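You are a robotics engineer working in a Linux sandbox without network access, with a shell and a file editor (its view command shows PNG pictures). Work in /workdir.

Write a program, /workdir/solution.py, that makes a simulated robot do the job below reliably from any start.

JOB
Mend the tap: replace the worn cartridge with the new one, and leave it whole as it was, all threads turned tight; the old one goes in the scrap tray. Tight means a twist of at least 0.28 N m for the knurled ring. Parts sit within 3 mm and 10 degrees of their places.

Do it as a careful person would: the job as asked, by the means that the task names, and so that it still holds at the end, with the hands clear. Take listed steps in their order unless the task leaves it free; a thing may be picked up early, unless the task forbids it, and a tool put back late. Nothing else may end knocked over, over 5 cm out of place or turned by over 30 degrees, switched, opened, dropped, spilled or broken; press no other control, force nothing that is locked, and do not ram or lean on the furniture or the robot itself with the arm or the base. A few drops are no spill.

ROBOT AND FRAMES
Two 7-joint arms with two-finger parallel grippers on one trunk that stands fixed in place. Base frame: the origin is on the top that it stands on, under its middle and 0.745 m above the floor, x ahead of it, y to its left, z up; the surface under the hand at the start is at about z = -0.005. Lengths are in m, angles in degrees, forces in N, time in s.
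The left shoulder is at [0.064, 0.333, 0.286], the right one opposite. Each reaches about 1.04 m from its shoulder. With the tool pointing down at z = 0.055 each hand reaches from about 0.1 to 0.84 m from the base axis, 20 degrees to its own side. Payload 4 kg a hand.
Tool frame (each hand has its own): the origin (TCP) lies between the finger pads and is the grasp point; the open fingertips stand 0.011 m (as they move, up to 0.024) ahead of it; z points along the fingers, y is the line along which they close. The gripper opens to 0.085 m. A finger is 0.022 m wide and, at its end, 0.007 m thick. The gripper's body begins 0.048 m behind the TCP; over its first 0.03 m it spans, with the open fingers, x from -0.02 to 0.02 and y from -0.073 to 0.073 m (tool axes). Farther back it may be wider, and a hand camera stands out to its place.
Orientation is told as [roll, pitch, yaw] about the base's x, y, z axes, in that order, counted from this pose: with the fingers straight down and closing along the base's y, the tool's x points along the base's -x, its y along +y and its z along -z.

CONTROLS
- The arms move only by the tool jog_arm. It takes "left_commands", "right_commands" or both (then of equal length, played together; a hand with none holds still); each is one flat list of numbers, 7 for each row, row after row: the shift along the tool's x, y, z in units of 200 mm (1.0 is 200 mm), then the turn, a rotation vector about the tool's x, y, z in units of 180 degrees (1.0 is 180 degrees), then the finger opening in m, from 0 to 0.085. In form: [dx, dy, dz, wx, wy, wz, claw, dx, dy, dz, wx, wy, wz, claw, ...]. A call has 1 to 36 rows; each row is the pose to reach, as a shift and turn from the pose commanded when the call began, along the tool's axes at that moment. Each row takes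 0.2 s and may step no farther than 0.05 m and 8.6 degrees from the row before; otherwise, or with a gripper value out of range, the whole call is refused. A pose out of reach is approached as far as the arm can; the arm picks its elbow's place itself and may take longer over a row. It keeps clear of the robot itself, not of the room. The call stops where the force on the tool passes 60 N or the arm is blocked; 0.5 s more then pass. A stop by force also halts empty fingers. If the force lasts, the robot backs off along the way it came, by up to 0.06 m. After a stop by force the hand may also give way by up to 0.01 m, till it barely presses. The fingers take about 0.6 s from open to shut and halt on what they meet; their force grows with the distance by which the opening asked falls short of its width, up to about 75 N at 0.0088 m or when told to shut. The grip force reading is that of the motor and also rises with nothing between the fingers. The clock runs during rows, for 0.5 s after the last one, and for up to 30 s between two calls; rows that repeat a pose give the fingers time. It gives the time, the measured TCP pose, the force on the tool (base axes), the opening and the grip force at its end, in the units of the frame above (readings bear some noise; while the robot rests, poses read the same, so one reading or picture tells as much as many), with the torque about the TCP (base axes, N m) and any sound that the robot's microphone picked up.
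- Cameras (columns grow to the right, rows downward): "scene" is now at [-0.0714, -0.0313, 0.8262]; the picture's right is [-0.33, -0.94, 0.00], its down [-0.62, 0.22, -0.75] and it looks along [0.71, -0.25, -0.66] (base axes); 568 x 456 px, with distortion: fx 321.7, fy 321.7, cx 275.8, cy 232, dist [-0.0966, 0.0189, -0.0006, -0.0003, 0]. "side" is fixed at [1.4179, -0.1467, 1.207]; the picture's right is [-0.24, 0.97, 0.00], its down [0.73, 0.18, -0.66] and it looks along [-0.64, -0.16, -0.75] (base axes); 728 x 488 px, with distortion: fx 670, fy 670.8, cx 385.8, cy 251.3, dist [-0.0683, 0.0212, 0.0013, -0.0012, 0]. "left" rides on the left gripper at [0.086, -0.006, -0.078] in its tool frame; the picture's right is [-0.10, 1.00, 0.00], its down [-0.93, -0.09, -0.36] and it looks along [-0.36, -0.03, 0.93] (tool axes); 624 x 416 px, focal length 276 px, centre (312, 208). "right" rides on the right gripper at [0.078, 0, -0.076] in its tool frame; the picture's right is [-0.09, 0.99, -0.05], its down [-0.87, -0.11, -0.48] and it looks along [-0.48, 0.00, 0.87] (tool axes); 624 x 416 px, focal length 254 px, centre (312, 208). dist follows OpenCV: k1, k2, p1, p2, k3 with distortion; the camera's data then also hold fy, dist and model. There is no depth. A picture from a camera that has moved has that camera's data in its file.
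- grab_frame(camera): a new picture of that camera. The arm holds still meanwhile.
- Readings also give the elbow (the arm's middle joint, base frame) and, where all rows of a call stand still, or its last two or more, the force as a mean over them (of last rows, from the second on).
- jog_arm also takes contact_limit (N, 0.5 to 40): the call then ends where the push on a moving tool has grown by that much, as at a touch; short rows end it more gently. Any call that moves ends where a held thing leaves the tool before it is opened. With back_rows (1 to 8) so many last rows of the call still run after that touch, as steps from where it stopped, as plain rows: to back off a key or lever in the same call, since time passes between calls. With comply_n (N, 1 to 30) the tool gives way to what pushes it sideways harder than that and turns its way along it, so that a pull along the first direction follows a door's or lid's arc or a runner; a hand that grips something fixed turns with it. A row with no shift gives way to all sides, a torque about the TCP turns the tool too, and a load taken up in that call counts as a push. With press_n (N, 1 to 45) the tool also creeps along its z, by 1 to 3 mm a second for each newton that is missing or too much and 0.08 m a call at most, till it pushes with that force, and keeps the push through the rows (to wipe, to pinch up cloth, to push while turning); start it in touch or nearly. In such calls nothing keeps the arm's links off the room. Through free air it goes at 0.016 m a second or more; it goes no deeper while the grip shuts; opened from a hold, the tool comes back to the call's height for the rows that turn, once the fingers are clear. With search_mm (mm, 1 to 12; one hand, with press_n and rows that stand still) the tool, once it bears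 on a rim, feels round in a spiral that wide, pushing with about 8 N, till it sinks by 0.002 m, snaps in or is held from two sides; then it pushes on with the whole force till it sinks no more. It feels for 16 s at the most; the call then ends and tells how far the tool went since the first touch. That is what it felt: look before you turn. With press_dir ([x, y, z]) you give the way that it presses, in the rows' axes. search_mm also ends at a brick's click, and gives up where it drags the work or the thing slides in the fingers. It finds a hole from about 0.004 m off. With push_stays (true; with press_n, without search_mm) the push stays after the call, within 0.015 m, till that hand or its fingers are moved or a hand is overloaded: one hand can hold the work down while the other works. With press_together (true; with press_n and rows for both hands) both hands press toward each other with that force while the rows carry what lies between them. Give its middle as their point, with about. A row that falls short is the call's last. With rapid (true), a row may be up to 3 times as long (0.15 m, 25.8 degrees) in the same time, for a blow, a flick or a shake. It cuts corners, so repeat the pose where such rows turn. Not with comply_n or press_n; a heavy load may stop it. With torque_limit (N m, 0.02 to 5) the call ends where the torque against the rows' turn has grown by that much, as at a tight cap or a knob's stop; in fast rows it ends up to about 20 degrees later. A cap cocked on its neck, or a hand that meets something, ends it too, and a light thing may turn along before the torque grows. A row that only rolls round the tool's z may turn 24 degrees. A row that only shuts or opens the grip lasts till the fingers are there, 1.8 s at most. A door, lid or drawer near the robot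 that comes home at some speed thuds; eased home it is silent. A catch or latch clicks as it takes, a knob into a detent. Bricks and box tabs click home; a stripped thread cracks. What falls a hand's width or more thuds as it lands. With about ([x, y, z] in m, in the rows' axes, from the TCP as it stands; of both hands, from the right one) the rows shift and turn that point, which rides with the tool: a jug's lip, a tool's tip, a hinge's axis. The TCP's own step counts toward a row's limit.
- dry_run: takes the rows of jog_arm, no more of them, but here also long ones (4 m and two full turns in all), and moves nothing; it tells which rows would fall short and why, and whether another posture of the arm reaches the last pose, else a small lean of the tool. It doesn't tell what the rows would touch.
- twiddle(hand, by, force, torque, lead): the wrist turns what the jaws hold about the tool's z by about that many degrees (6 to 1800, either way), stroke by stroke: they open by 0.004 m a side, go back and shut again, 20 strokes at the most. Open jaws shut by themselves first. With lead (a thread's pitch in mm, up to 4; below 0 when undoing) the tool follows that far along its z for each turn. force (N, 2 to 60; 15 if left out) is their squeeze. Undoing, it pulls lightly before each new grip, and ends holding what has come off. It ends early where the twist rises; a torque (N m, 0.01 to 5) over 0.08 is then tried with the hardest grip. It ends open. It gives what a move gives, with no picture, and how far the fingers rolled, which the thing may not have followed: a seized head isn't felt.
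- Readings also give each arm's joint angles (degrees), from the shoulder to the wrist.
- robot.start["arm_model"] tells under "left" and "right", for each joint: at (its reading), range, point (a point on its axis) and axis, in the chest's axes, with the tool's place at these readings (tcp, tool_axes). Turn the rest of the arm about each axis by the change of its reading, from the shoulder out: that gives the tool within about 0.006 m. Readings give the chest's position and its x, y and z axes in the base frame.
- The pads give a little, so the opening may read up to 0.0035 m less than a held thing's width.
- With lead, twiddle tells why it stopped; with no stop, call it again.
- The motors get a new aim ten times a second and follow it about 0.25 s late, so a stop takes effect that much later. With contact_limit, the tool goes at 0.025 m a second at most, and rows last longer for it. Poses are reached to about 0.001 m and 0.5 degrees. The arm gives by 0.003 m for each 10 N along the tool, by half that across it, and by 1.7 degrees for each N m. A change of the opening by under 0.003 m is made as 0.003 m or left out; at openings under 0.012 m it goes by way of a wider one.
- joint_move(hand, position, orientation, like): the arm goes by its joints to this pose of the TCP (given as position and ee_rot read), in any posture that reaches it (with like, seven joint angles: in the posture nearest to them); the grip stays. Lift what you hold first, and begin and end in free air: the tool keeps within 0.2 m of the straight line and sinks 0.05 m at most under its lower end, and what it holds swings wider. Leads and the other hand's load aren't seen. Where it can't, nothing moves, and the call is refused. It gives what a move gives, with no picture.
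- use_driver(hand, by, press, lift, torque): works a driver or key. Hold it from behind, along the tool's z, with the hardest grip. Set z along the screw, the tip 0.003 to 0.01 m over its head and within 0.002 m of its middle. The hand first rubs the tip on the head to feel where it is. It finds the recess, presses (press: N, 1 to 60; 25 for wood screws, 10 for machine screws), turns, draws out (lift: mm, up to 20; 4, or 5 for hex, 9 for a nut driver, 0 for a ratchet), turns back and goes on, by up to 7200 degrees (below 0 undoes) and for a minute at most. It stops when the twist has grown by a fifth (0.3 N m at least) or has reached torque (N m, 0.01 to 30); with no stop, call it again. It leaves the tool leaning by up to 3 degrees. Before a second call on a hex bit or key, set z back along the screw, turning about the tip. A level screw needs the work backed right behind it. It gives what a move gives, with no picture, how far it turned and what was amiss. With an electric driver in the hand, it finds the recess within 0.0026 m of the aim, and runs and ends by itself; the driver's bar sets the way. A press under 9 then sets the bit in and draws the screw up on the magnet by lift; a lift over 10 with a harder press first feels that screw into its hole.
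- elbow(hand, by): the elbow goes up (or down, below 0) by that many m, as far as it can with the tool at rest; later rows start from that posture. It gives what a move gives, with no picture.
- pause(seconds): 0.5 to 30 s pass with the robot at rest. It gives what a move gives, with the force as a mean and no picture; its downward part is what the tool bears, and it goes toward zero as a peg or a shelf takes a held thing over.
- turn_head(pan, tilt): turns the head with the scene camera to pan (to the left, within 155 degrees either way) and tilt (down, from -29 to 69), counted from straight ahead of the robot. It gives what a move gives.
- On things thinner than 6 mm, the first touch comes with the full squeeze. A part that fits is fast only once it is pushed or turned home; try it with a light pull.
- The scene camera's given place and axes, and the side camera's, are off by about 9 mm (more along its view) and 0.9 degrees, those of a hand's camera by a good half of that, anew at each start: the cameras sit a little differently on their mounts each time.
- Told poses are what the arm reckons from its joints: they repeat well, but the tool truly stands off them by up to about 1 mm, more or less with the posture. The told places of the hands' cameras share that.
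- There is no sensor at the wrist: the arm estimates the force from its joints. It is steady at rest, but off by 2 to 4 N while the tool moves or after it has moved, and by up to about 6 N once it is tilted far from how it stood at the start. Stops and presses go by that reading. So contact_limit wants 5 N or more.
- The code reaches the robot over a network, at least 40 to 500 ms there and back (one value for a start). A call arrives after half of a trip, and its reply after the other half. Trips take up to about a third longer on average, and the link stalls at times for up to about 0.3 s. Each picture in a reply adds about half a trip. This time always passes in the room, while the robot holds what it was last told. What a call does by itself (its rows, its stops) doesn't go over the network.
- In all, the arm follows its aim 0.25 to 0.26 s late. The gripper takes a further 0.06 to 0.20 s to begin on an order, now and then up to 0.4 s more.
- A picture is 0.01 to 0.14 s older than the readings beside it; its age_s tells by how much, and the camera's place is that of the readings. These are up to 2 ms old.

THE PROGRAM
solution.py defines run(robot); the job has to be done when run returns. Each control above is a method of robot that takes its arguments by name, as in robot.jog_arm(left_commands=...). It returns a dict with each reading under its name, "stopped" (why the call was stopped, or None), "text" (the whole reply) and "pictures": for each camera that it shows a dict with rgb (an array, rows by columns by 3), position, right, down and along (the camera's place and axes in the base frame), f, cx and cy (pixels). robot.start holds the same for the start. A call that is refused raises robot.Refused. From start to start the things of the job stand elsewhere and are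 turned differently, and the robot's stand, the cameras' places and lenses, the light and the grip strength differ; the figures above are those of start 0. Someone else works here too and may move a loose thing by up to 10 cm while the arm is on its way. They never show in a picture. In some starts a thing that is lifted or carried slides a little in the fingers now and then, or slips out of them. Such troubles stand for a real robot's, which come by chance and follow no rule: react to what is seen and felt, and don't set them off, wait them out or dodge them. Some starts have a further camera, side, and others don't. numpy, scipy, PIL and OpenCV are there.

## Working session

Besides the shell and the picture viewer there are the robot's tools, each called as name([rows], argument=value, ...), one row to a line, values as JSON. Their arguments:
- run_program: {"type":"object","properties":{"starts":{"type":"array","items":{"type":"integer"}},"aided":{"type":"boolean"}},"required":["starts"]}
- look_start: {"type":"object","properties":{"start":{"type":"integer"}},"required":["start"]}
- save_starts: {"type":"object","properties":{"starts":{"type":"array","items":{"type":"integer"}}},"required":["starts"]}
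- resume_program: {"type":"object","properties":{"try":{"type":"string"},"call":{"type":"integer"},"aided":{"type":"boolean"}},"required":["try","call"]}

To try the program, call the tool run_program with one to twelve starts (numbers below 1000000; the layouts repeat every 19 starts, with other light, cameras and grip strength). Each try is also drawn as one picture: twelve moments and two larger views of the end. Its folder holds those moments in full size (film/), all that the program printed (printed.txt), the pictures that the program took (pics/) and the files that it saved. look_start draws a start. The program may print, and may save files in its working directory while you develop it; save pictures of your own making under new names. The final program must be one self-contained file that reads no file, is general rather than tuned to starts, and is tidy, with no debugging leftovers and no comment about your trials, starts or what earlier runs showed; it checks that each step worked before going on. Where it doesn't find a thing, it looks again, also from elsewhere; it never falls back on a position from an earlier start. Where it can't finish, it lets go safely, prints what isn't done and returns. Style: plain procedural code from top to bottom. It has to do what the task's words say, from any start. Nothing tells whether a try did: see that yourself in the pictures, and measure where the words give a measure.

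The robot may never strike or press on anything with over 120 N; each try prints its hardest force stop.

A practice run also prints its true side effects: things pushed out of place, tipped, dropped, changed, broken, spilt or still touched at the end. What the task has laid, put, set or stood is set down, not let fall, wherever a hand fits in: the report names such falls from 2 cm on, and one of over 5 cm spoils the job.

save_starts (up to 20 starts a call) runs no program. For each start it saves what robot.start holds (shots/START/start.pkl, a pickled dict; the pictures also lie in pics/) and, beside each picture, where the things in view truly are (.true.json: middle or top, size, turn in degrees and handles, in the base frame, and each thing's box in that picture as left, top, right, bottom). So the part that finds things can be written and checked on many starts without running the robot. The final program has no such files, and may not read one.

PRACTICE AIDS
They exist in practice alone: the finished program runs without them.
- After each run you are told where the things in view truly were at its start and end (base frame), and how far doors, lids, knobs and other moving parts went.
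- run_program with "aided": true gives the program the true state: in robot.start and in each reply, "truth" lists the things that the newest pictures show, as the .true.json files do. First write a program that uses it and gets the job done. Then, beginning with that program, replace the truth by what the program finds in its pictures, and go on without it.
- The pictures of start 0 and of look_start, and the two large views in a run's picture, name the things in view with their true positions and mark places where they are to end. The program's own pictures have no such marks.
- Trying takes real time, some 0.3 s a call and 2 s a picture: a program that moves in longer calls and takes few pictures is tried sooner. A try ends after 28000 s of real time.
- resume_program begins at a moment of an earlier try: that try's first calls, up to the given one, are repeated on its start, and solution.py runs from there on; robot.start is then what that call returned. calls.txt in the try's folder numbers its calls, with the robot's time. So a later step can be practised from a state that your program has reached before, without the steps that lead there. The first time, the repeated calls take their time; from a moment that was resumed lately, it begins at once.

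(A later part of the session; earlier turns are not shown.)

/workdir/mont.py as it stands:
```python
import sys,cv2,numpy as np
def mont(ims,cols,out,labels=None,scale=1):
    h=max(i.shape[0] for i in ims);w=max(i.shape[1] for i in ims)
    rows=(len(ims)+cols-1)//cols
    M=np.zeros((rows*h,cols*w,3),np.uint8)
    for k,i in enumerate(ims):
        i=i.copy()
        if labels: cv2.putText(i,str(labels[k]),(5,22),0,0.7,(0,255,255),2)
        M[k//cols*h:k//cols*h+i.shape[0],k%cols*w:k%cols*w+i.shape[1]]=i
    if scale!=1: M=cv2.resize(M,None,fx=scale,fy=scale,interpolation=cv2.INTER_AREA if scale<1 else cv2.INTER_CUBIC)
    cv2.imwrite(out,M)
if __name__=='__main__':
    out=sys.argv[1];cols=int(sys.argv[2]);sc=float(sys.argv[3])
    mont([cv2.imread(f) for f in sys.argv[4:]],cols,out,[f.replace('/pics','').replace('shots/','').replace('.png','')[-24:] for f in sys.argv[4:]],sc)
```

View /workdir/tmp/a.png

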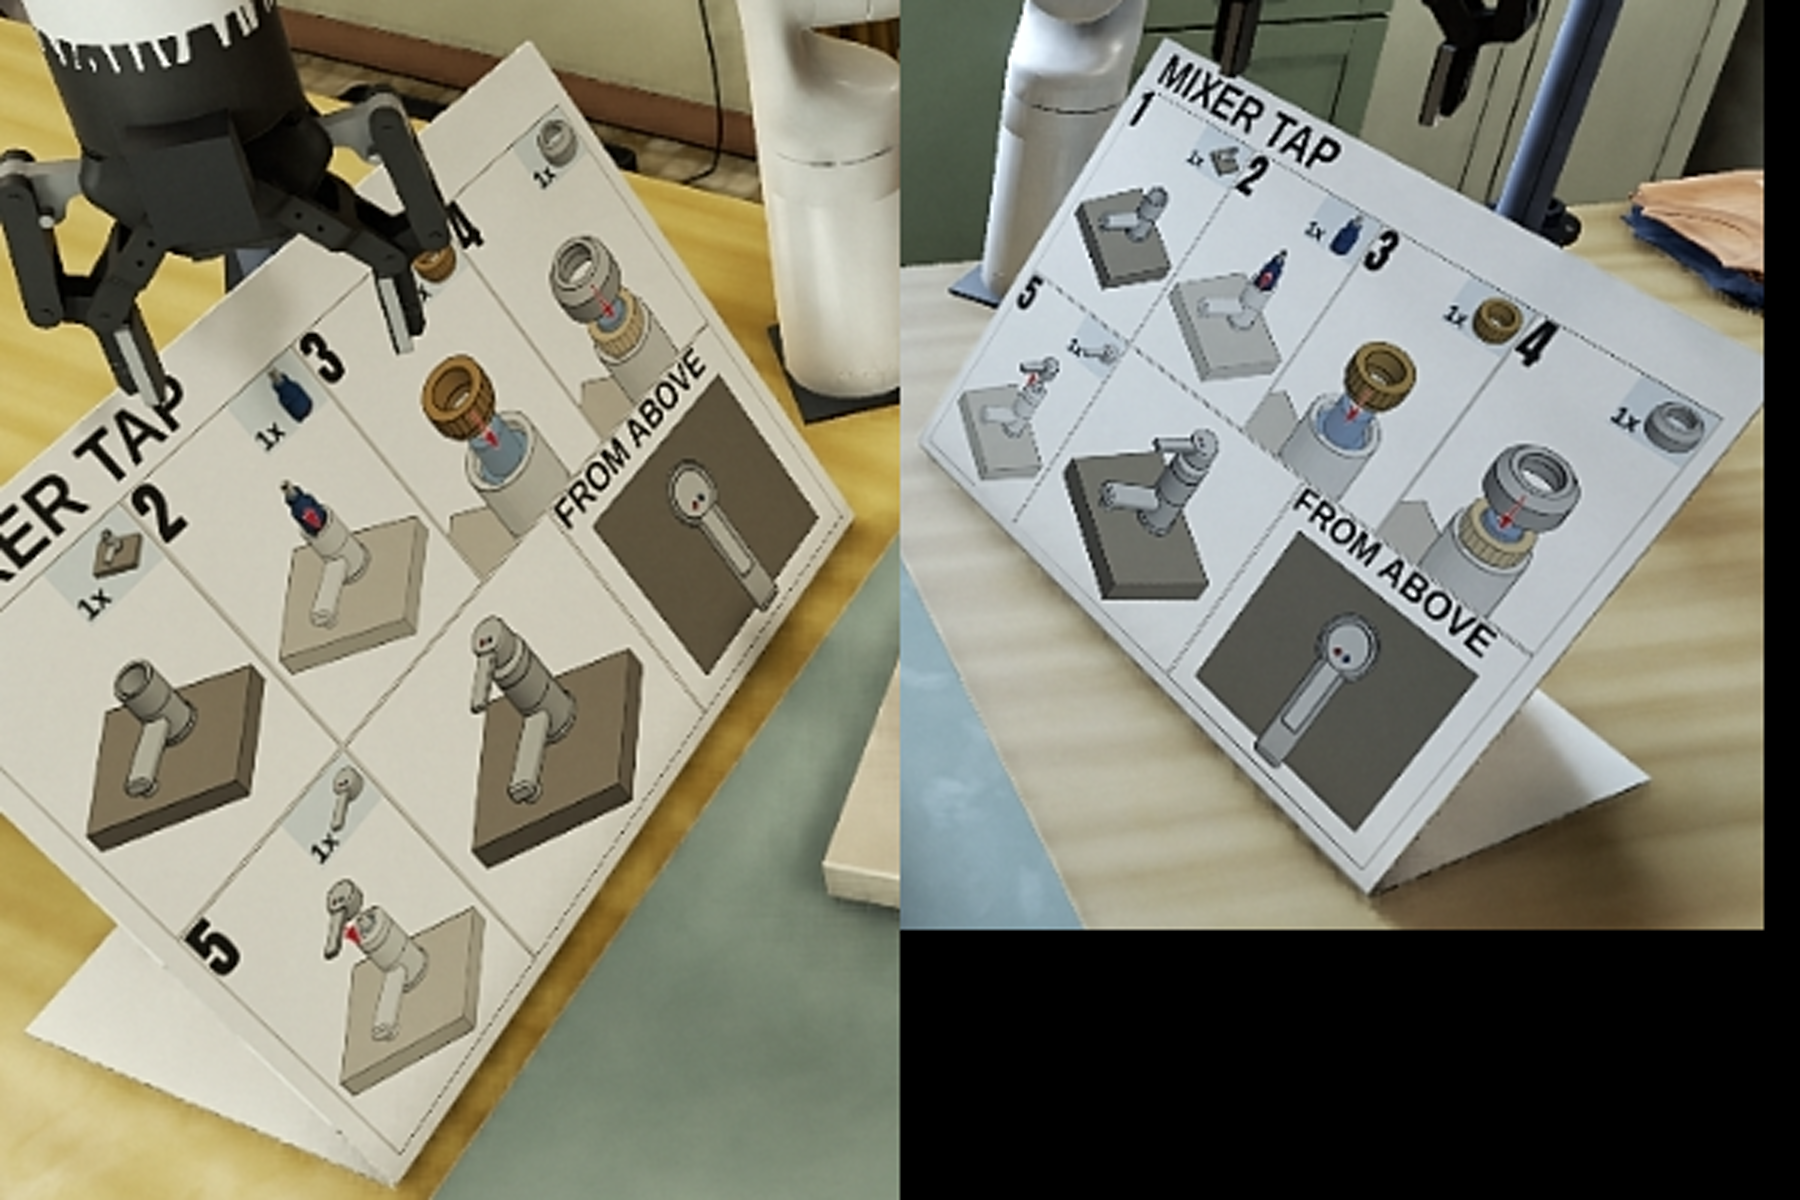

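```bash
cd /workdir && cat > lib0.py <<'E'
import numpy as np, cv2, pickle
from scipy.spatial.transform import Rotation as Rot
R0=np.diag([-1.,1.,-1.])
S={}
def rot(rpy): return Rot.from_euler('xyz',rpy,degrees=True).as_matrix()@R0
def down(yaw,pitch=0): return rot([0,pitch,yaw])
def note(r):
    S['r']=r; return r
def pose(h):
    r=S['r']; return np.array(r[h+'_position']),rot(r[h+'_ee_rot'])
def show(tag,h):
    r=S['r']
    print(tag,'t',r['clock'],'p',r[h+'_position'],r[h+'_ee_rot'],'F',r[h+'_contact_force'],'T',r[h+'_torque'],'w',r[h+'_gripper_width'],r[h+'_finger_force'],'stop',r['stopped'],{k:v for k,v in r.items() if not k.startswith(('left_','right_','chest','head')) and k not in('pictures','text','truth','stopped','clock','arm_model')})
def rows_to(h,p,R,w,step=0.04,turn=8):
    p0,Ra=pose(h)
    d=Ra.T@(np.array(p)-p0); rv=Rot.from_matrix(Ra.T@R).as_rotvec(degrees=True)
    n=int(max(1,np.ceil(np.linalg.norm(d)/step),np.ceil(np.linalg.norm(rv)/turn)))
    rows=[]
    for i in range(1,min(n,36)+1): rows+=list(d*i/n/0.2)+list(rv*i/n/180)+[w]
    return [float(x) for x in rows],n<=36
def move(robot,h,p,R,w,step=0.04,turn=8,**kw):
    while True:
        rows,done=rows_to(h,p,R,w,step,turn)
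        r=note(robot.jog_arm(**{h+'_commands':rows},**kw))
        if done or r['stopped']: return r
def grip(robot,h,w,n=1,**kw):
    return note(robot.jog_arm(**{h+'_commands':[0,0,0,0,0,0,float(w)]*n},**kw))
def truth(r):
    return {t['name']:t for t in (r.get('truth') or [])}
N=[0]
def snap(robot,cam,name):
    r=robot.grab_frame(camera=cam)
    pic=dict(r['pictures'][cam]); pic['truth']=r.get('truth'); pic['read']={k:v for k,v in S['r'].items() if k not in('pictures','text','truth')}
    pickle.dump(pic,open(name+'.pkl','wb'))
    cv2.imwrite(name+'.png',pic['rgb'][...,::-1])
    return r
E
cat > e1.py <<'E'
def run(robot):
    note(robot.start); print(robot.start['truth']); T=truth(robot.start)
    h='right'
    c=np.array(T['chrome dome']['centre']); yaw=T['chrome dome']['yaw']-90
    r=move(robot,h,[c[0],c[1],0.33],down(yaw),0.085); print(r['text']); print(list(r), list(r['pictures']))
    r=snap(robot,h,'a0'); print(r['text'], list(r), r['truth'])
    r=move(robot,h,[c[0],c[1],0.2],down(yaw),0.085); show('b',h)
    snap(robot,h,'a1')
    r=move(robot,h,[c[0],c[1],0.19],down(yaw+80),0.085); show('b',h); print(r['right_joint angles'])
    snap(robot,h,'a2')
    r=move(robot,h,[c[0],c[1],0.19],down(yaw),0.085); show('b',h)
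    r=move(robot,h,[c[0],c[1],0.155],down(yaw),0.085); show('b',h)
    snap(robot,h,'a3')
    r=move(robot,h,[c[0],c[1],0.25],down(yaw),0.085); show('b',h)
    r=move(robot,h,[c[0],c[1]-0.2,0.3],down(yaw),0.085); show('b',h)
    h='left'
    c=np.array(T['new cartridge']['centre'])
    r=move(robot,h,[c[0],c[1],0.3],down(0),0.085); show('b',h)
    r=move(robot,h,[c[0],c[1],0.1],down(0),0.085); show('b',h); print(r['left_joint angles'])
    snap(robot,h,'a4')
    for k,y in enumerate([60,120,-60]):
        r=move(robot,h,[c[0],c[1],0.1],down(y/2),0.085)
        r=move(robot,h,[c[0],c[1],0.06],down(y),0.085); show('b',h); print(r['left_joint angles'])
        snap(robot,h,'a%d'%(5+k))
E
cat lib0.py e1.py > solution.py
```

```text
(no output)
```

run_program(starts=[2], aided=true)

```text
start 2: the program ran to its end; ended at 34 s after 23 calls; force stops 0; side effects: none; picture: runs/002_start2/film.png
truly, at the start (base frame, m): new cartridge middle [0.576, 0.22, 0.039], turned 103.0 degrees; chrome dome middle [0.423, -0.022, 0.123], turned 100.0 degrees; tap lever middle [0.453, -0.017, 0.148], turned 100.0 degrees; scrap tray top [0.356, 0.231, 0.009], turned 79.0 degrees; mixer tap middle [0.456, -0.016, 0.059], turned 100.0 degrees; tap leaflet middle [0.154, 0.057, 0.121], turned 91.0 degrees; tap repair board middle [0.455, -0.016, 0.002], turned 90.0 degrees; scrap tray middle [0.356, 0.231, 0.016], turned 79.0 degrees
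truly, at the end (base frame, m): new cartridge middle [0.576, 0.22, 0.039], turned 103.0 degrees; chrome dome middle [0.423, -0.022, 0.123], turned 100.0 degrees; tap lever middle [0.453, -0.017, 0.148], turned 100.0 degrees; scrap tray top [0.356, 0.231, 0.009], turned 79.0 degrees; scrap tray middle [0.356, 0.231, 0.016], turned 79.0 degrees; mixer tap middle [0.456, -0.016, 0.059], turned 100.0 degrees; tap repair board middle [0.455, -0.016, 0.002], turned 90.0 degrees; tap leaflet middle [0.154, 0.057, 0.121], turned 91.0 degrees
057, 0.121], 'size': [0.388, 0.178, 0.245], 'yaw': 91.0, 'tilt': 0, 'foot_top_z': [-0.001, 0.244]}, {'name': 'scrap tray', 'centre': [0.356, 0.231, 0.016], 'size': [0.118, 0.091, 0.021], 'yaw': 79.0, 'tilt': 0, 'foot_top_z': [0.005, 0.026]}]
b t 3.9 p [0.4231, -0.0217, 0.2003] [-0.1, 0.1, 10.3] F [0.4, 1.5, -0.6] T [-0.16, -0.05, 0.12] w 0.0852 0.1 stop None {"right joints allow a turn about the tool's z of": [360.0, -80.0]}
b t 7.7 p [0.4223, -0.0212, 0.1889] [-0.1, -0.3, 90.0] F [0.3, -0.5, 0.6] T [0.23, 0.14, 0.12] w 0.0852 0.0 stop None {"right joints allow a turn about the tool's z of": [360.0, 0.0]}
[1.7, 68.9, -99.5, 89.6, 68.8, 98.8, 175.3]
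b t 10.8 p [0.4233, -0.0226, 0.19] [-0.5, 0.1, 9.5] F [0.8, 0.4, -1.4] T [-0.09, 0.2, -0.01] w 0.0852 0.1 stop None {"right joints allow a turn about the tool's z of": [360.0, -80.0]}
b t 11.7 p [0.4227, -0.0217, 0.1552] [0.0, 0.1, 10.2] F [-0.3, 0.2, 0.2] T [0.07, 0.01, 0.05] w 0.0852 0.1 stop None {"right joints allow a turn about the tool's z of": [360.0, -80.0]}
b t 13.4 p [0.423, -0.0226, 0.2501] [0.3, 0.0, 10.2] F [0.2, -0.6, -3.1] T [0.21, 0.07, 0.07] w 0.0852 0.1 stop None {"right joints allow a turn about the tool's z of": [320.0, -80.0]}
b t 16.0 p [0.4238, -0.2208, 0.3004] [0.2, -0.1, 10.2] F [1.0, -0.1, -2.7] T [-0.08, 0.12, 0.16] w 0.0852 0.0 stop None {"right joints allow a turn about the tool's z of": [340.0, -70.0]}
b t 18.1 p [0.5764, 0.221, 0.3002] [-0.1, 0.2, 0.1] F [-0.3, 1.9, 1.1] T [-0.23, -0.09, -0.04] w 0.0852 0.1 stop None {"left joints allow a turn about the tool's z of": [10.0, -360.0]}
b t 19.9 p [0.5765, 0.2199, 0.0999] [0.0, 0.0, 0.0] F [0.0, 1.0, 0.3] T [-0.04, -0.03, 0.11] w 0.0852 0.1 stop None {"left joints allow a turn about the tool's z of": [50.0, -360.0]}
[7.1, 41.9, -8.1, 85.8, 6.8, 52.7, 162.7]
b t 23.1 p [0.5758, 0.2202, 0.0594] [0.2, 0.0, 59.6] F [-0.6, 0.0, 0.1] T [0.08, -0.11, 0.03] w 0.0852 0.1 stop None {"left joints allow a turn about the tool's z of": [110.0, -330.0]}
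[16.2, 45.1, 7.1, 88.0, -6.8, 47.5, 113.9]
b t 26.7 p [0.5761, 0.2192, 0.0595] [0.2, 0.0, 120.4] F [-0.1, 1.8, 1.4] T [-0.3, -0.06, 0.04] w 0.0852 0.0 stop None {"left joints allow a turn about the tool's z of": [170.0, -270.0]}
[25.2, 46.4, 22.6, 88.3, -21.5, 49.8, 64.7]
b t 33.4 p [0.5766, 0.2204, 0.0601] [-0.4, -0.3, -60.0] F [-0.2, -0.5, 0.7] T [0.12, -0.07, 0.05] w 0.0852 0.0 stop None {"left joints allow a turn about the tool's z of": [0.0, -360.0]}
[-22.5, 86.3, -97.9, 86.1, 86.5, 97.8, 175.8]
```

```bash
cd /workdir; ls -R runs/002_start2 | head -80; head -c 6000 runs/002_start2/printed.txt; cat runs/002_start2/calls.txt | cut -c1-150 | head -8; python3 mont.py tmp/a.png 3 1 runs/002_start2/a?.png
```

```text
runs/002_start2:
a0.pkl
a0.png
a1.pkl
a1.png
a2.pkl
a2.png
a3.pkl
a3.png
a4.pkl
a4.png
a5.pkl
a5.png
a6.pkl
a6.png
a7.pkl
a7.png
calls.txt
film
film.png
pics
printed.txt
solution.py

runs/002_start2/film:
00_0s.png
01_8s.png
02_8s.png
03_13s.png
04_13s.png
05_20s.png
06_20s.png
07_27s.png
08_27s.png
09_33s.png
10_33s.png
11_34s.png

runs/002_start2/pics:
000_left.json
000_left.png
000_right.json
000_right.png
000_scene.json
000_scene.png
000_side.json
000_side.png
002_right.json
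002_right.png
004_right.json
004_right.png
007_right.json
007_right.png
010_right.json
010_right.png
017_left.json
017_left.png
020_left.json
020_left.png
024_left.json
024_left.png
028_left.json
028_left.png
[{'name': 'new cartridge', 'centre': [0.576, 0.22, 0.039], 'size': [0.033, 0.035, 0.068], 'yaw': 103.0, 'tilt': 0, 'foot_top_z': [0.005, 0.073]}, {'name': 'chrome dome', 'centre': [0.423, -0.022, 0.123], 'size': [0.045, 0.045, 0.019], 'yaw': 100.0, 'tilt': 0, 'foot_top_z': [0.113, 0.132]}, {'name': 'tap lever', 'centre': [0.453, -0.017, 0.148], 'size': [0.039, 0.1, 0.027], 'yaw': 100.0, 'tilt': 0, 'foot_top_z': [0.135, 0.162]}, {'name': 'scrap tray', 'top': [0.356, 0.231, 0.009], 'size': [0.112, 0.085], 'yaw': 79.0}, {'name': 'mixer tap', 'centre': [0.456, -0.016, 0.059], 'size': [0.188, 0.16, 0.108], 'yaw': 100.0, 'tilt': 0, 'foot_top_z': [0.005, 0.113]}, {'name': 'tap leaflet', 'centre': [0.154, 0.057, 0.121], 'size': [0.388, 0.178, 0.245], 'yaw': 91.0, 'tilt': 0, 'foot_top_z': [-0.001, 0.244]}, {'name': 'tap repair board', 'centre': [0.455, -0.016, 0.002], 'size': [0.651, 0.336, 0.007], 'yaw': 90.0, 'tilt': 0, 'foot_top_z': [-0.001, 0.005]}, {'name': 'scrap tray', 'centre': [0.356, 0.231, 0.016], 'size': [0.118, 0.091, 0.021], 'yaw': 79.0, 'tilt': 0, 'foot_top_z': [0.005, 0.026]}]
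clock: 2.2
left_position: [0.3356, 0.1698, 0.4282]
left_ee_rot: [0.0, 0.0, 0.0]
left_contact_force: [-0.1, -0.1, 0.2]
left_torque: [0.02, -0.02, 0.03]
left_gripper_width: 0.0852
left_finger_force: 0.1
left_joint angles: [22.4, 1.0, -7.7, 83.3, 0.1, 95.7, 149.9]
left_elbow: [0.068, 0.333, 0.707]
right_position: [0.4228, -0.0229, 0.3307]
right_ee_rot: [0.1, -0.1, 9.8]
right_contact_force: [-0.2, -0.9, -0.9]
right_torque: [0.14, 0.07, 0.08]
right_gripper_width: 0.0852
right_finger_force: 0.0
right_joint angles: [23.6, 25.1, -26.9, 72.8, 11.1, 84.5, 140.4]
right_elbow: [0.2239, -0.2651, 0.6679]
right joints allow a turn about the tool's z of: [360.0, -70.0]
chest position: [-0.0, -0.0001, 0.286]
chest axes: [[1.0, 0.0, 0.0], [0.0, 1.0, 0.0], [0.0, 0.0, 1.0]]
head pan, tilt: [26.5, 66.5]
['stopped', 'text', 'clock', 'left_position', 'left_ee_rot', 'left_contact_force', 'left_torque', 'left_gripper_width', 'left_finger_force', 'left_joint angles', 'left_elbow', 'right_position', 'right_ee_rot', 'right_contact_force', 'right_torque', 'right_gripper_width', 'right_finger_force', 'right_joint angles', 'right_elbow', "right joints allow a turn about the tool's z of", 'chest position', 'chest axes', 'head pan, tilt', 'truth', 'pictures'] []
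taken ['stopped', 'text', 'taken', 'truth', 'pictures'] [{'name': 'new cartridge', 'centre': [0.576, 0.22, 0.039], 'size': [0.033, 0.035, 0.068], 'yaw': 103.0, 'tilt': 0, 'foot_top_z': [0.005, 0.073]}, {'name': 'chrome dome', 'centre': [0.423, -0.022, 0.123], 'size': [0.045, 0.045, 0.019], 'yaw': 100.0, 'tilt': 0, 'foot_top_z': [0.113, 0.132]}, {'name': 'tap lever', 'centre': [0.453, -0.017, 0.148], 'size': [0.039, 0.1, 0.027], 'yaw': 100.0, 'tilt': 0, 'foot_top_z': [0.135, 0.162]}, {'name': 'scrap tray', 'top': [0.356, 0.231, 0.009], 'size': [0.112, 0.085], 'yaw': 79.0}, {'name': 'mixer tap', 'centre': [0.456, -0.016, 0.059], 'size': [0.188, 0.16, 0.108], 'yaw': 100.0, 'tilt': 0, 'foot_top_z': [0.005, 0.113]}, {'name': 'tap repair board', 'centre': [0.455, -0.016, 0.002], 'size': [0.651, 0.336, 0.007], 'yaw': 90.0, 'tilt': 0, 'foot_top_z': [-0.001, 0.005]}, {'name': 'tap leaflet', 'centre': [0.154, 0.057, 0.121], 'size': [0.388, 0.178, 0.245], 'yaw': 91.0, 'tilt': 0, 'foot_top_z': [-0.001, 0.244]}, {'name': 'scrap tray', 'centre': [0.356, 0.231, 0.016], 'size': [0.118, 0.091, 0.021], 'yaw': 79.0, 'tilt': 0, 'foot_top_z': [0.005, 0.026]}]
b t 3.9 p [0.4231, -0.0217, 0.2003] [-0.1, 0.1, 10.3] F [0.4, 1.5, -0.6] T [-0.16, -0.05, 0.12] w 0.0852 0.1 stop None {"right joints allow a turn about the tool's z of": [360.0, -80.0]}
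b t 7.7 p [0.4223, -0.0212, 0.1889] [-0.1, -0.3, 90.0] F [0.3, -0.5, 0.6] T [0.23, 0.14, 0.12] w 0.0852 0.0 stop None {"right joints allow a turn about the tool's z of": [360.0, 0.0]}
[1.7, 68.9, -99.5, 89.6, 68.8, 98.8, 175.3]
b t 10.8 p [0.4233, -0.0226, 0.19] [-0.5, 0.1, 9.5] F [0.8, 0.4, -1.4] T [-0.09, 0.2, -0.01] w 0.0852 0.1 stop None {"right joints allow a turn about the tool's z of": [360.0, -80.0]}
b t 11.7 p [0.4227, -0.0217, 0.1552] [0.0, 0.1, 10.2] F [-0.3, 0.2, 0.2] T [0.07, 0.01, 0.05] w 0.0852 0.1 stop None {"right joints allow a turn about the tool's z of": [360.0, -80.0]}
b t 13.4 p [0.423, -0.0226, 0.2501] [0.3, 0.0, 10.2] F [0.2, -0.6, -3.1] T [0.21, 0.07, 0.07] w 0.0852 0.1 stop None {"right joints allow a turn about the tool's z of": [320.0, -80.0]}
b t 16.0 p [0.4238, -0.2208, 0.3004] [0.2, -0.1, 10.2] F [1.0, -0.1, -2.7] T [-0.08, 0.12, 0.16] w 0.0852 0.0 stop None {"right joints allow a turn about the tool's z of": [340.0, -70.0]}
b t 18.1 p [0.5764, 0.221, 0.3002] [-0.1, 0.2, 0.1] F [-0.3, 1.9, 1.1] T [-0.23, -0.09, -0.04] w 0.0852 0.1 stop None {"left joints allow a turn about the tool's z of": [10.0, -360.0]}
b t 19.9 p [0.5765, 0.2199, 0.0999] [0.0, 0.0, 0.0] F [0.0, 1.0, 0.3] T [-0.04, -0.03, 0.11] w 0.0852 0.1 stop None {"left joints allow a turn about the tool's z of": [50.0, -360.0]}
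[7.1, 41.9, -8.1, 85.8, 6.8, 52.7, 162.7]
b t 23.1 p [0.5758, 0.2202, 0.0594] [0.2, 0.0, 59.6] F [-0.6, 0.0, 0.1] T [0.08, -0.11, 0.03] w 0.0852 0.1 stop None {"left joints allow a turn about the tool's z of": [110.0, -330.0]}
[16.2, 45.1, 7.1, 88.0, -6.8, 47.5, 113.9]
b t 26.7 p [0.5761, 0.2192, 0.0595] [0.2, 0.0, 120.4] F [-0.1, 1.8, 1.4] T [-0.3, -0.06, 0.04] w 0.0852 0.0 stop None {"left joints allow a turn about the tool's z of": [170.0, -270.0]}
[25.2, 46.4, 22.6, 88.3, -21.5, 49.8, 64.7]
b t 33.4 p [0.5766, 0.2204, 0.0601] [-0.4, -0.3, -60.0] F [-0.2, -0.5, 0.7] T [0.12, -0.07, 0.05] w 0.0852 0.0 stop None {"left joints allow a turn about the tool's z of": [0.0, -360.0]}
[-22.5, 86.3, -97.9, 86.1, 86.5, 97.8, 175.8]
1 2.2 s jog_arm
2 2.3 s grab_frame
3 3.9 s jog_arm
4 4.0 s grab_frame
5 7.7 s jog_arm
6 7.8 s grab_frame
7 10.8 s jog_arm
8 11.7 s jog_arm
```

View /workdir/tmp/a.png

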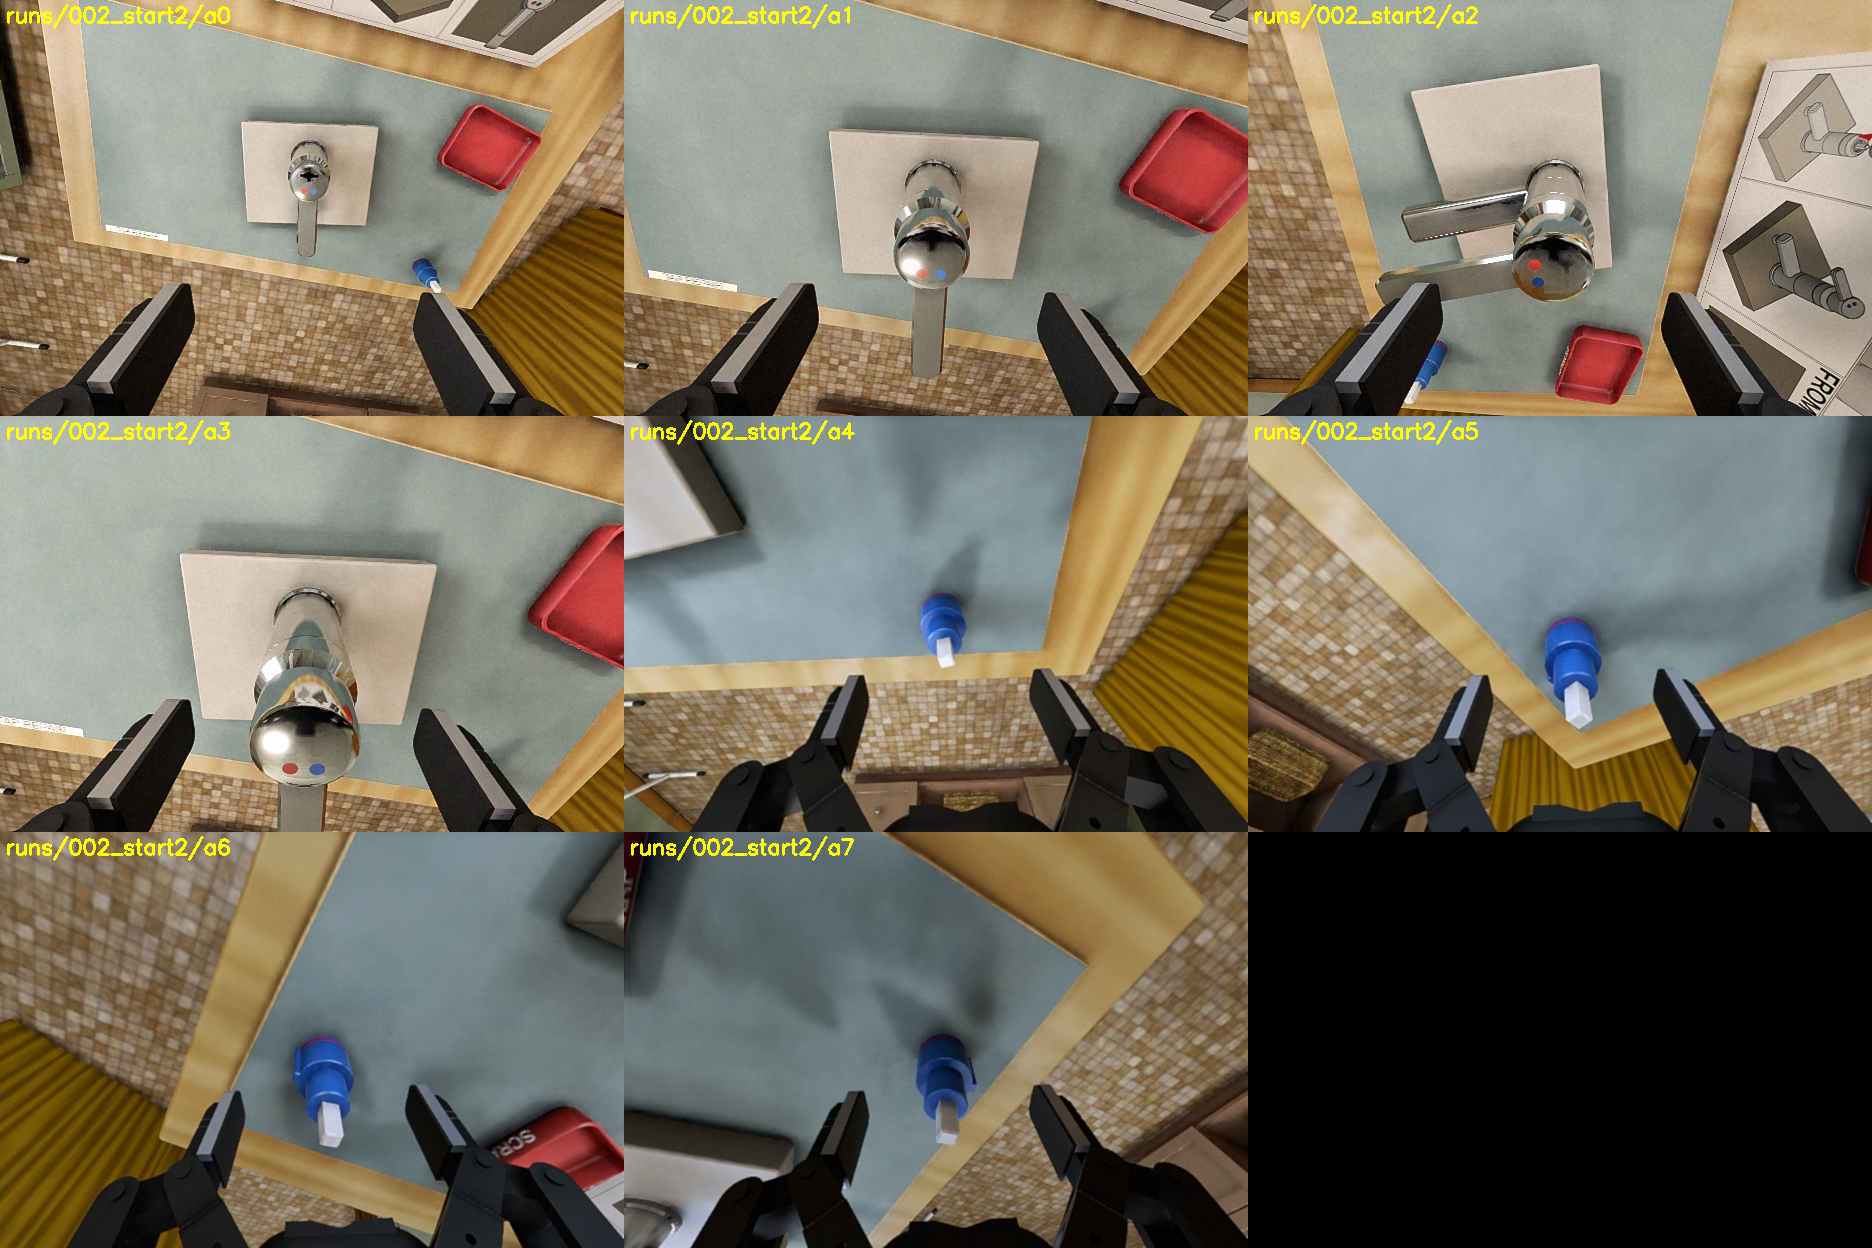

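```bash
cd /workdir && cat >> lib0.py <<'E'
def tell(r,names=('lever','dome','ring','cartridge','mixer')):
    for t in r.get('truth') or []:
        if any(n in t['name'] for n in names): print('     ',{k:v for k,v in t.items() if k!='box'})
def show(tag,h):
    r=S['r']
    ex={k:v for k,v in r.items() if not k.startswith(('left','right','chest','head')) and k not in('pictures','text','truth','stopped','clock','arm_model')}
    print(tag,'t',r['clock'],'p',r[h+'_position'],r[h+'_ee_rot'],'F',r[h+'_contact_force'],'T',r[h+'_torque'],'w',r[h+'_gripper_width'],r[h+'_finger_force'],r['stopped'] or '',ex or '')
E
cat > e1.py <<'E'
def run(robot):
    note(robot.start); T=truth(robot.start)
    h='right'
    c=np.array(T['chrome dome']['centre']); yaw=T['chrome dome']['yaw']-90
    R=down(yaw)
    move(robot,h,[c[0],c[1],0.3],R,0.06)
    move(robot,h,[c[0],c[1],0.18],R,0.06)
    move(robot,h,[c[0],c[1],0.156],R,0.06); show('at',h)
    grip(robot,h,0.0); show('grip',h)
    for k in range(8):
        r=note(robot.jog_arm(right_commands=[0,0,-0.002/0.2,0,0,0,0])); show('pull',h)
    tell(r)
    r=move(robot,h,[c[0],c[1],0.22],R,0.0); show('up',h)
    tell(snap(robot,h,'a0'))
    q=c+[0.0,-0.15,0]
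    move(robot,h,[q[0],q[1],0.22],R,0.0)
    move(robot,h,[q[0],q[1],0.04],R,0.0); show('pre',h)
    move(robot,h,[q[0],q[1],0.02],R,0.0,step=0.002,contact_limit=6); show('set',h)
    grip(robot,h,0.06); show('open',h)
    move(robot,h,[q[0],q[1],0.08],R,0.06)
    tell(snap(robot,h,'a1'))
    move(robot,h,[q[0],q[1],0.22],R,0.085)
    move(robot,h,[c[0],c[1],0.22],R,0.085)
    move(robot,h,[c[0],c[1],0.16],R,0.085)
    tell(snap(robot,h,'a2'))
    move(robot,h,[c[0],c[1],0.135],R,0.06); show('at',h)
    grip(robot,h,0.0); show('grip',h)
    for k in range(6):
        r=note(robot.jog_arm(right_commands=[0,0,-0.002/0.2,0,0,0,0])); show('pull',h)
    tell(snap(robot,h,'a3'))
E
cat lib0.py e1.py > solution.py
```

```text
(no output)
```

run_program(starts=[2], aided=true)

```text
start 2: the program ran to its end; ended at 37 s after 33 calls; force stops 0; side effects: mixer dome is still touched; picture: runs/003_start2/film.png
truly, at the start (base frame, m): new cartridge middle [0.576, 0.22, 0.039], turned 103.0 degrees; chrome dome middle [0.423, -0.022, 0.123], turned 100.0 degrees; tap lever middle [0.453, -0.017, 0.148], turned 100.0 degrees; scrap tray top [0.356, 0.231, 0.009], turned 79.0 degrees; mixer tap middle [0.456, -0.016, 0.059], turned 100.0 degrees; tap leaflet middle [0.154, 0.057, 0.121], turned 91.0 degrees; tap repair board middle [0.455, -0.016, 0.002], turned 90.0 degrees; scrap tray middle [0.356, 0.231, 0.016], turned 79.0 degrees
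truly, at the end (base frame, m): new cartridge middle [0.576, 0.22, 0.039], turned 103.0 degrees; knurled ring middle [0.424, -0.022, 0.117], turned -141.0 degrees; chrome dome middle [0.423, -0.023, 0.132], turned 100.0 degrees; tap lever middle [0.454, -0.167, 0.019], turned 100.0 degrees; worn cartridge middle [0.425, -0.021, 0.113], turned 100.0 degrees; scrap tray top [0.356, 0.231, 0.009], turned 79.0 degrees; mixer tap middle [0.456, -0.016, 0.059], turned 100.0 degrees; tap repair board middle [0.455, -0.016, 0.002], turned 90.0 degrees; tap leaflet middle [0.154, 0.057, 0.121], turned 91.0 degrees; scrap tray middle [0.356, 0.231, 0.016], turned 79.0 degrees
[0.038, 0.038, 0.017], 'yaw': -145.0, 'tilt': 0, 'foot_top_z': [0.109, 0.125]}
      {'name': 'chrome dome', 'centre': [0.423, -0.022, 0.123], 'size': [0.045, 0.045, 0.019], 'yaw': 100.0, 'tilt': 0, 'foot_top_z': [0.113, 0.132]}
      {'name': 'tap lever', 'centre': [0.454, -0.167, 0.019], 'size': [0.039, 0.1, 0.027], 'yaw': 100.0, 'tilt': 0, 'foot_top_z': [0.005, 0.032]}
      {'name': 'worn cartridge', 'centre': [0.425, -0.022, 0.113], 'size': [0.033, 0.035, 0.068], 'yaw': 100.0, 'tilt': 0, 'foot_top_z': [0.079, 0.147]}
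      {'name': 'mixer tap', 'centre': [0.456, -0.016, 0.059], 'size': [0.188, 0.16, 0.108], 'yaw': 100.0, 'tilt': 0, 'foot_top_z': [0.005, 0.113]}
at t 29.3 p [0.4225, -0.0228, 0.1351] [0.0, -0.1, 10.1] F [0.6, 0.7, -0.2] T [-0.15, 0.14, 0.14] w 0.0601 0.1  
grip t 31.1 p [0.4225, -0.0222, 0.1355] [0.5, 0.0, 10.1] F [-1.2, 2.9, -1.4] T [-0.03, -0.05, 0.05] w 0.0452 63.4  
pull t 31.9 p [0.4225, -0.0222, 0.1355] [0.5, 0.0, 10.1] F [-0.4, 3.8, -5.1] T [-0.01, -0.09, 0.05] w 0.0452 63.6  
pull t 32.8 p [0.4225, -0.0223, 0.1355] [0.5, 0.0, 10.2] F [0.4, 4.5, -9.1] T [0.0, -0.1, 0.07] w 0.0452 63.2  
pull t 33.7 p [0.4221, -0.0235, 0.1353] [0.4, 0.1, 10.3] F [1.5, 3.4, -11.9] T [-0.03, 0.04, 0.06] w 0.0452 63.4  
pull t 34.5 p [0.4229, -0.0238, 0.1363] [0.4, 0.5, 10.2] F [0.0, 0.3, -17.9] T [-0.08, 0.1, 0.02] w 0.0452 63.3  
pull t 36.2 p [0.4225, -0.023, 0.1435] [0.6, -0.1, 10.2] F [2.5, 1.9, -1.3] T [0.03, 0.17, 0.13] w 0.0452 63.1  {'heard': 'pop'}
pull t 37.1 p [0.4224, -0.023, 0.1448] [0.6, -0.1, 10.2] F [3.0, 4.2, -3.4] T [-0.1, 0.09, 0.07] w 0.0452 63.7  
      {'name': 'new cartridge', 'centre': [0.576, 0.22, 0.039], 'size': [0.033, 0.035, 0.068], 'yaw': 103.0, 'tilt': 0, 'foot_top_z': [0.005, 0.073]}
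      {'name': 'knurled ring', 'centre': [0.424, -0.022, 0.117], 'size': [0.038, 0.038, 0.017], 'yaw': -141.0, 'tilt': 0, 'foot_top_z': [0.109, 0.125]}
      {'name': 'chrome dome', 'centre': [0.423, -0.023, 0.132], 'size': [0.045, 0.045, 0.019], 'yaw': 100.0, 'tilt': 0, 'foot_top_z': [0.123, 0.142]}
      {'name': 'tap lever', 'centre': [0.454, -0.167, 0.019], 'size': [0.039, 0.1, 0.027], 'yaw': 100.0, 'tilt': 0, 'foot_top_z': [0.005, 0.032]}
      {'name': 'worn cartridge', 'centre': [0.425, -0.021, 0.113], 'size': [0.033, 0.035, 0.068], 'yaw': 100.0, 'tilt': 0, 'foot_top_z': [0.079, 0.147]}
      {'name': 'mixer tap', 'centre': [0.456, -0.016, 0.059], 'size': [0.188, 0.16, 0.108], 'yaw': 100.0, 'tilt': 0, 'foot_top_z': [0.005, 0.113]}
```

```bash
cd /workdir; grep -v "^   " runs/003_start2/printed.txt | head -16; python3 mont.py tmp/a.png 2 1.4 runs/003_start2/a?.png
```

```text
at t 4.7 p [0.423, -0.0216, 0.1565] [-0.1, 0.1, 9.8] F [0.2, -0.7, -0.8] T [0.13, 0.12, 0.07] w 0.0605 0.0  
grip t 7.2 p [0.4226, -0.0221, 0.1565] [-0.2, 0.1, 9.8] F [-1.6, -2.6, 0.4] T [0.04, 0.0, 0.06] w 0.0387 63.4  
pull t 8.1 p [0.4226, -0.0221, 0.1565] [-0.2, 0.1, 9.8] F [-1.3, -2.4, -1.5] T [0.06, 0.0, 0.06] w 0.0387 63.5  
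pull t 8.9 p [0.423, -0.0216, 0.1589] [-0.3, 0.2, 9.8] F [-0.4, -2.7, -1.3] T [0.04, 0.19, 0.03] w 0.0387 63.6  {'heard': 'pop'}
pull t 9.8 p [0.423, -0.0215, 0.1622] [-0.1, 0.1, 9.8] F [-0.7, -0.8, -1.6] T [0.18, -0.05, 0.06] w 0.0387 63.4  
pull t 10.7 p [0.423, -0.0215, 0.1639] [-0.1, 0.1, 9.8] F [-0.3, -0.7, -1.8] T [0.17, 0.02, 0.03] w 0.0387 63.0  
pull t 11.5 p [0.423, -0.0213, 0.1658] [-0.1, 0.1, 9.8] F [-0.1, -1.0, -2.6] T [0.22, 0.02, 0.01] w 0.0387 63.5  
pull t 12.4 p [0.4231, -0.0212, 0.1677] [-0.1, 0.1, 9.8] F [0.0, -0.2, -2.3] T [0.17, 0.01, -0.01] w 0.0387 63.3  
pull t 13.3 p [0.4228, -0.0215, 0.1696] [-0.1, 0.1, 9.8] F [0.1, -0.5, -2.8] T [0.19, 0.04, 0.05] w 0.0387 63.0  
pull t 14.2 p [0.423, -0.0212, 0.1722] [-0.1, 0.1, 9.8] F [0.0, -0.2, -2.8] T [0.11, 0.07, 0.08] w 0.0387 63.3  
up t 15.3 p [0.4232, -0.0225, 0.2204] [0.1, -0.2, 10.3] F [-0.2, -0.4, -3.1] T [-0.01, -0.09, 0.08] w 0.0387 63.3  
pre t 18.6 p [0.4231, -0.1716, 0.0403] [0.1, 0.2, 9.9] F [1.5, 0.3, -0.8] T [0.02, 0.27, -0.04] w 0.0387 62.9  
set t 21.1 p [0.4239, -0.1721, 0.0279] [0.2, -0.3, 9.8] F [0.5, -0.4, 1.4] T [0.06, 0.12, 0.11] w 0.0387 63.3 stopped in row 9 (right hand): the force on the tool changed by as much as was asked; the commanded pose now lies on the row's line, as far along as the tool got {'stopped in row 9 (right hand)': "the force on the tool changed by as much as was asked; the commanded pose now lies on the row's line, as far along as the tool got"}
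open t 22.3 p [0.4239, -0.1721, 0.0278] [0.2, -0.2, 9.9] F [0.2, -0.7, 0.7] T [0.07, 0.05, 0.11] w 0.0601 0.1  
at t 29.3 p [0.4225, -0.0228, 0.1351] [0.0, -0.1, 10.1] F [0.6, 0.7, -0.2] T [-0.15, 0.14, 0.14] w 0.0601 0.1  
grip t 31.1 p [0.4225, -0.0222, 0.1355] [0.5, 0.0, 10.1] F [-1.2, 2.9, -1.4] T [-0.03, -0.05, 0.05] w 0.0452 63.4  
```

View /workdir/tmp/a.png

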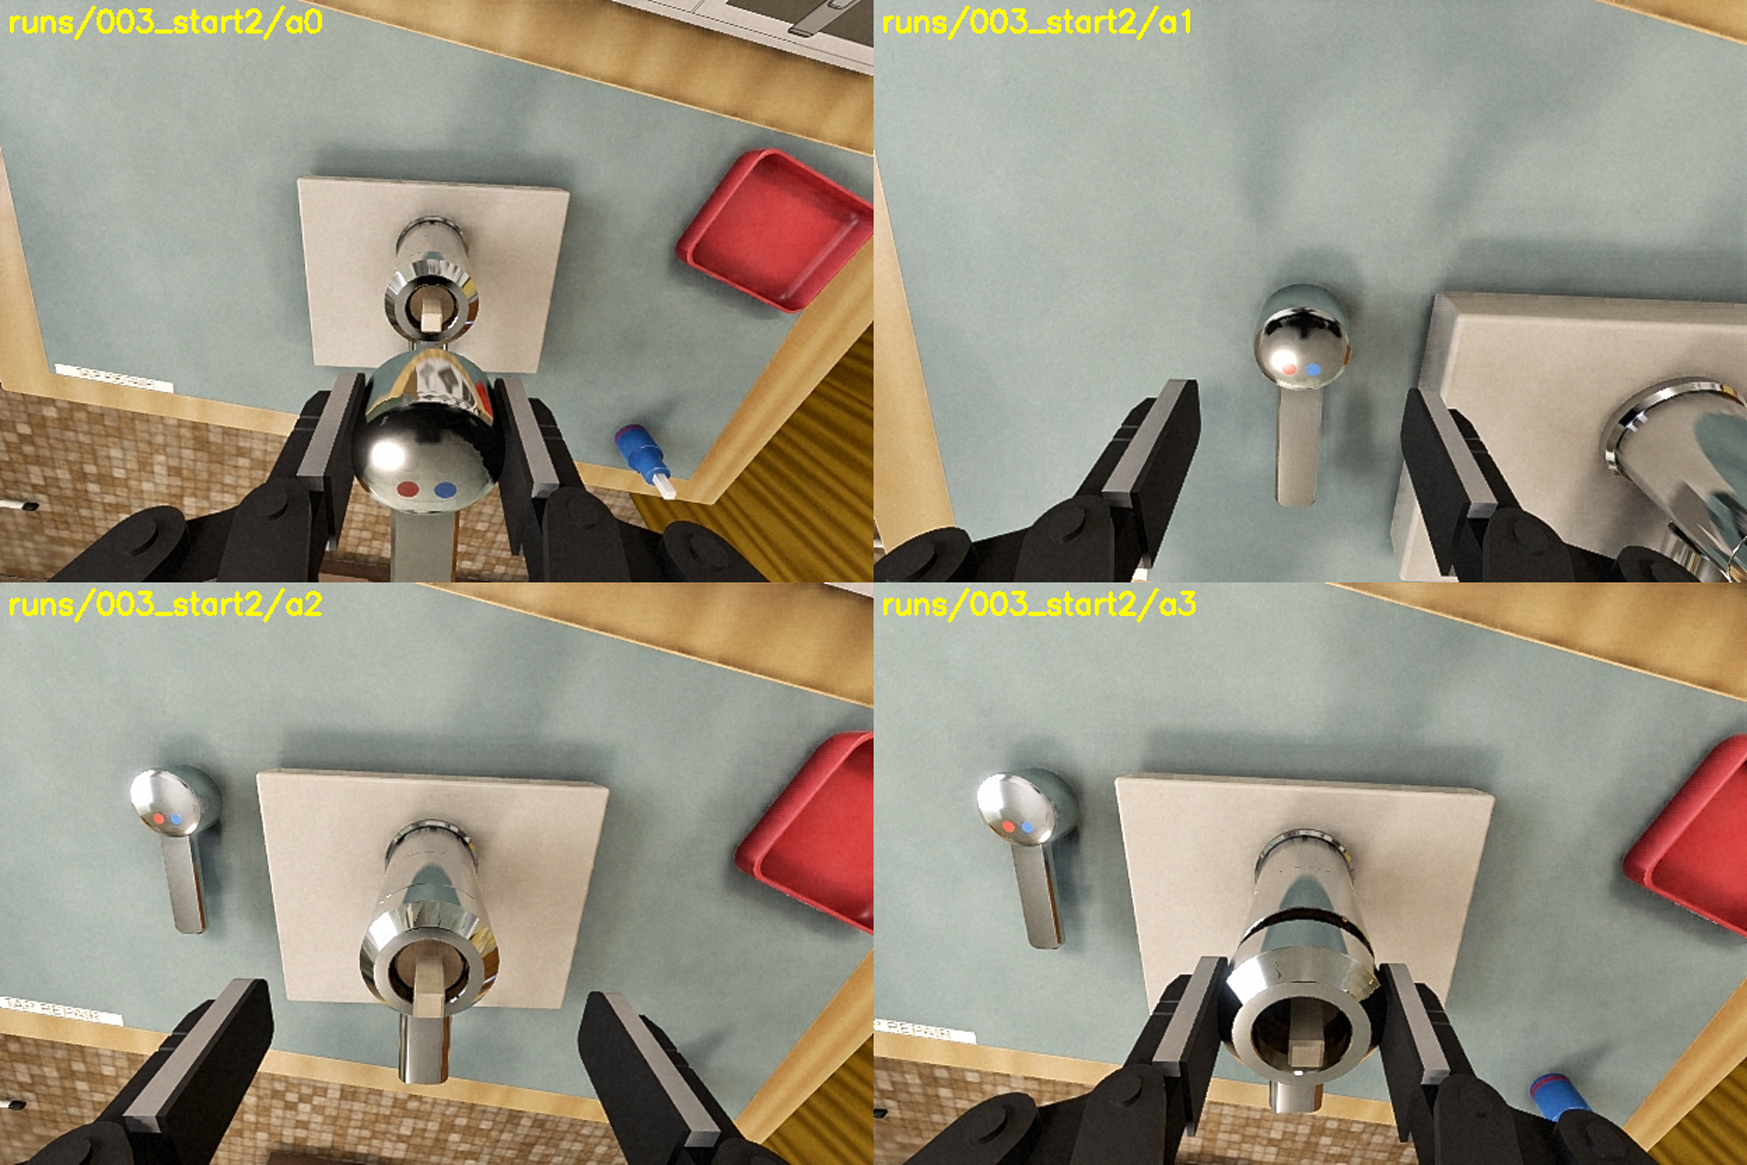

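```bash
cd /workdir; tail -3 runs/003_start2/calls.txt; cat > e1.py <<'E'
def run(robot):
    note(robot.pause(seconds=0.5)); 
    h='right'
    c=np.array([0.4228,-0.0222,0]); yaw=10
    R=down(yaw)
    r=move(robot,h,[c[0],c[1],0.2],R,0.0); show('up',h)
    q=c+[-0.03,-0.24,0]
    move(robot,h,[q[0],q[1],0.2],R,0.0)
    move(robot,h,[q[0],q[1],0.04],R,0.0); show('pre',h)
    move(robot,h,[q[0],q[1],0.02],R,0.0,step=0.002,contact_limit=6); show('set',h)
    grip(robot,h,0.06); show('open',h)
    move(robot,h,[q[0],q[1],0.08],R,0.06)
    tell(snap(robot,h,'a0'),['dome'])
    move(robot,h,[q[0],q[1],0.2],R,0.085)
    move(robot,h,[c[0],c[1],0.2],R,0.085)
    move(robot,h,[c[0],c[1],0.15],R,0.085)
    tell(snap(robot,h,'a1'),['ring'])
    move(robot,h,[c[0],c[1],0.138],R,0.05); show('at',h)
    for k in range(8):
        r=note(robot.twiddle(hand=h,by=-180,force=30,lead=-1.5,torque=1.0)); show('tw',h); tell(r,['ring'])
        if k==0: print(r['text'])
        if r['right_gripper_width']<0.04: break
    tell(snap(robot,h,'a2'))
E
cat lib0.py e1.py > solution.py
```

```text
31 36.2 s jog_arm
32 37.1 s jog_arm
33 37.3 s grab_frame
```

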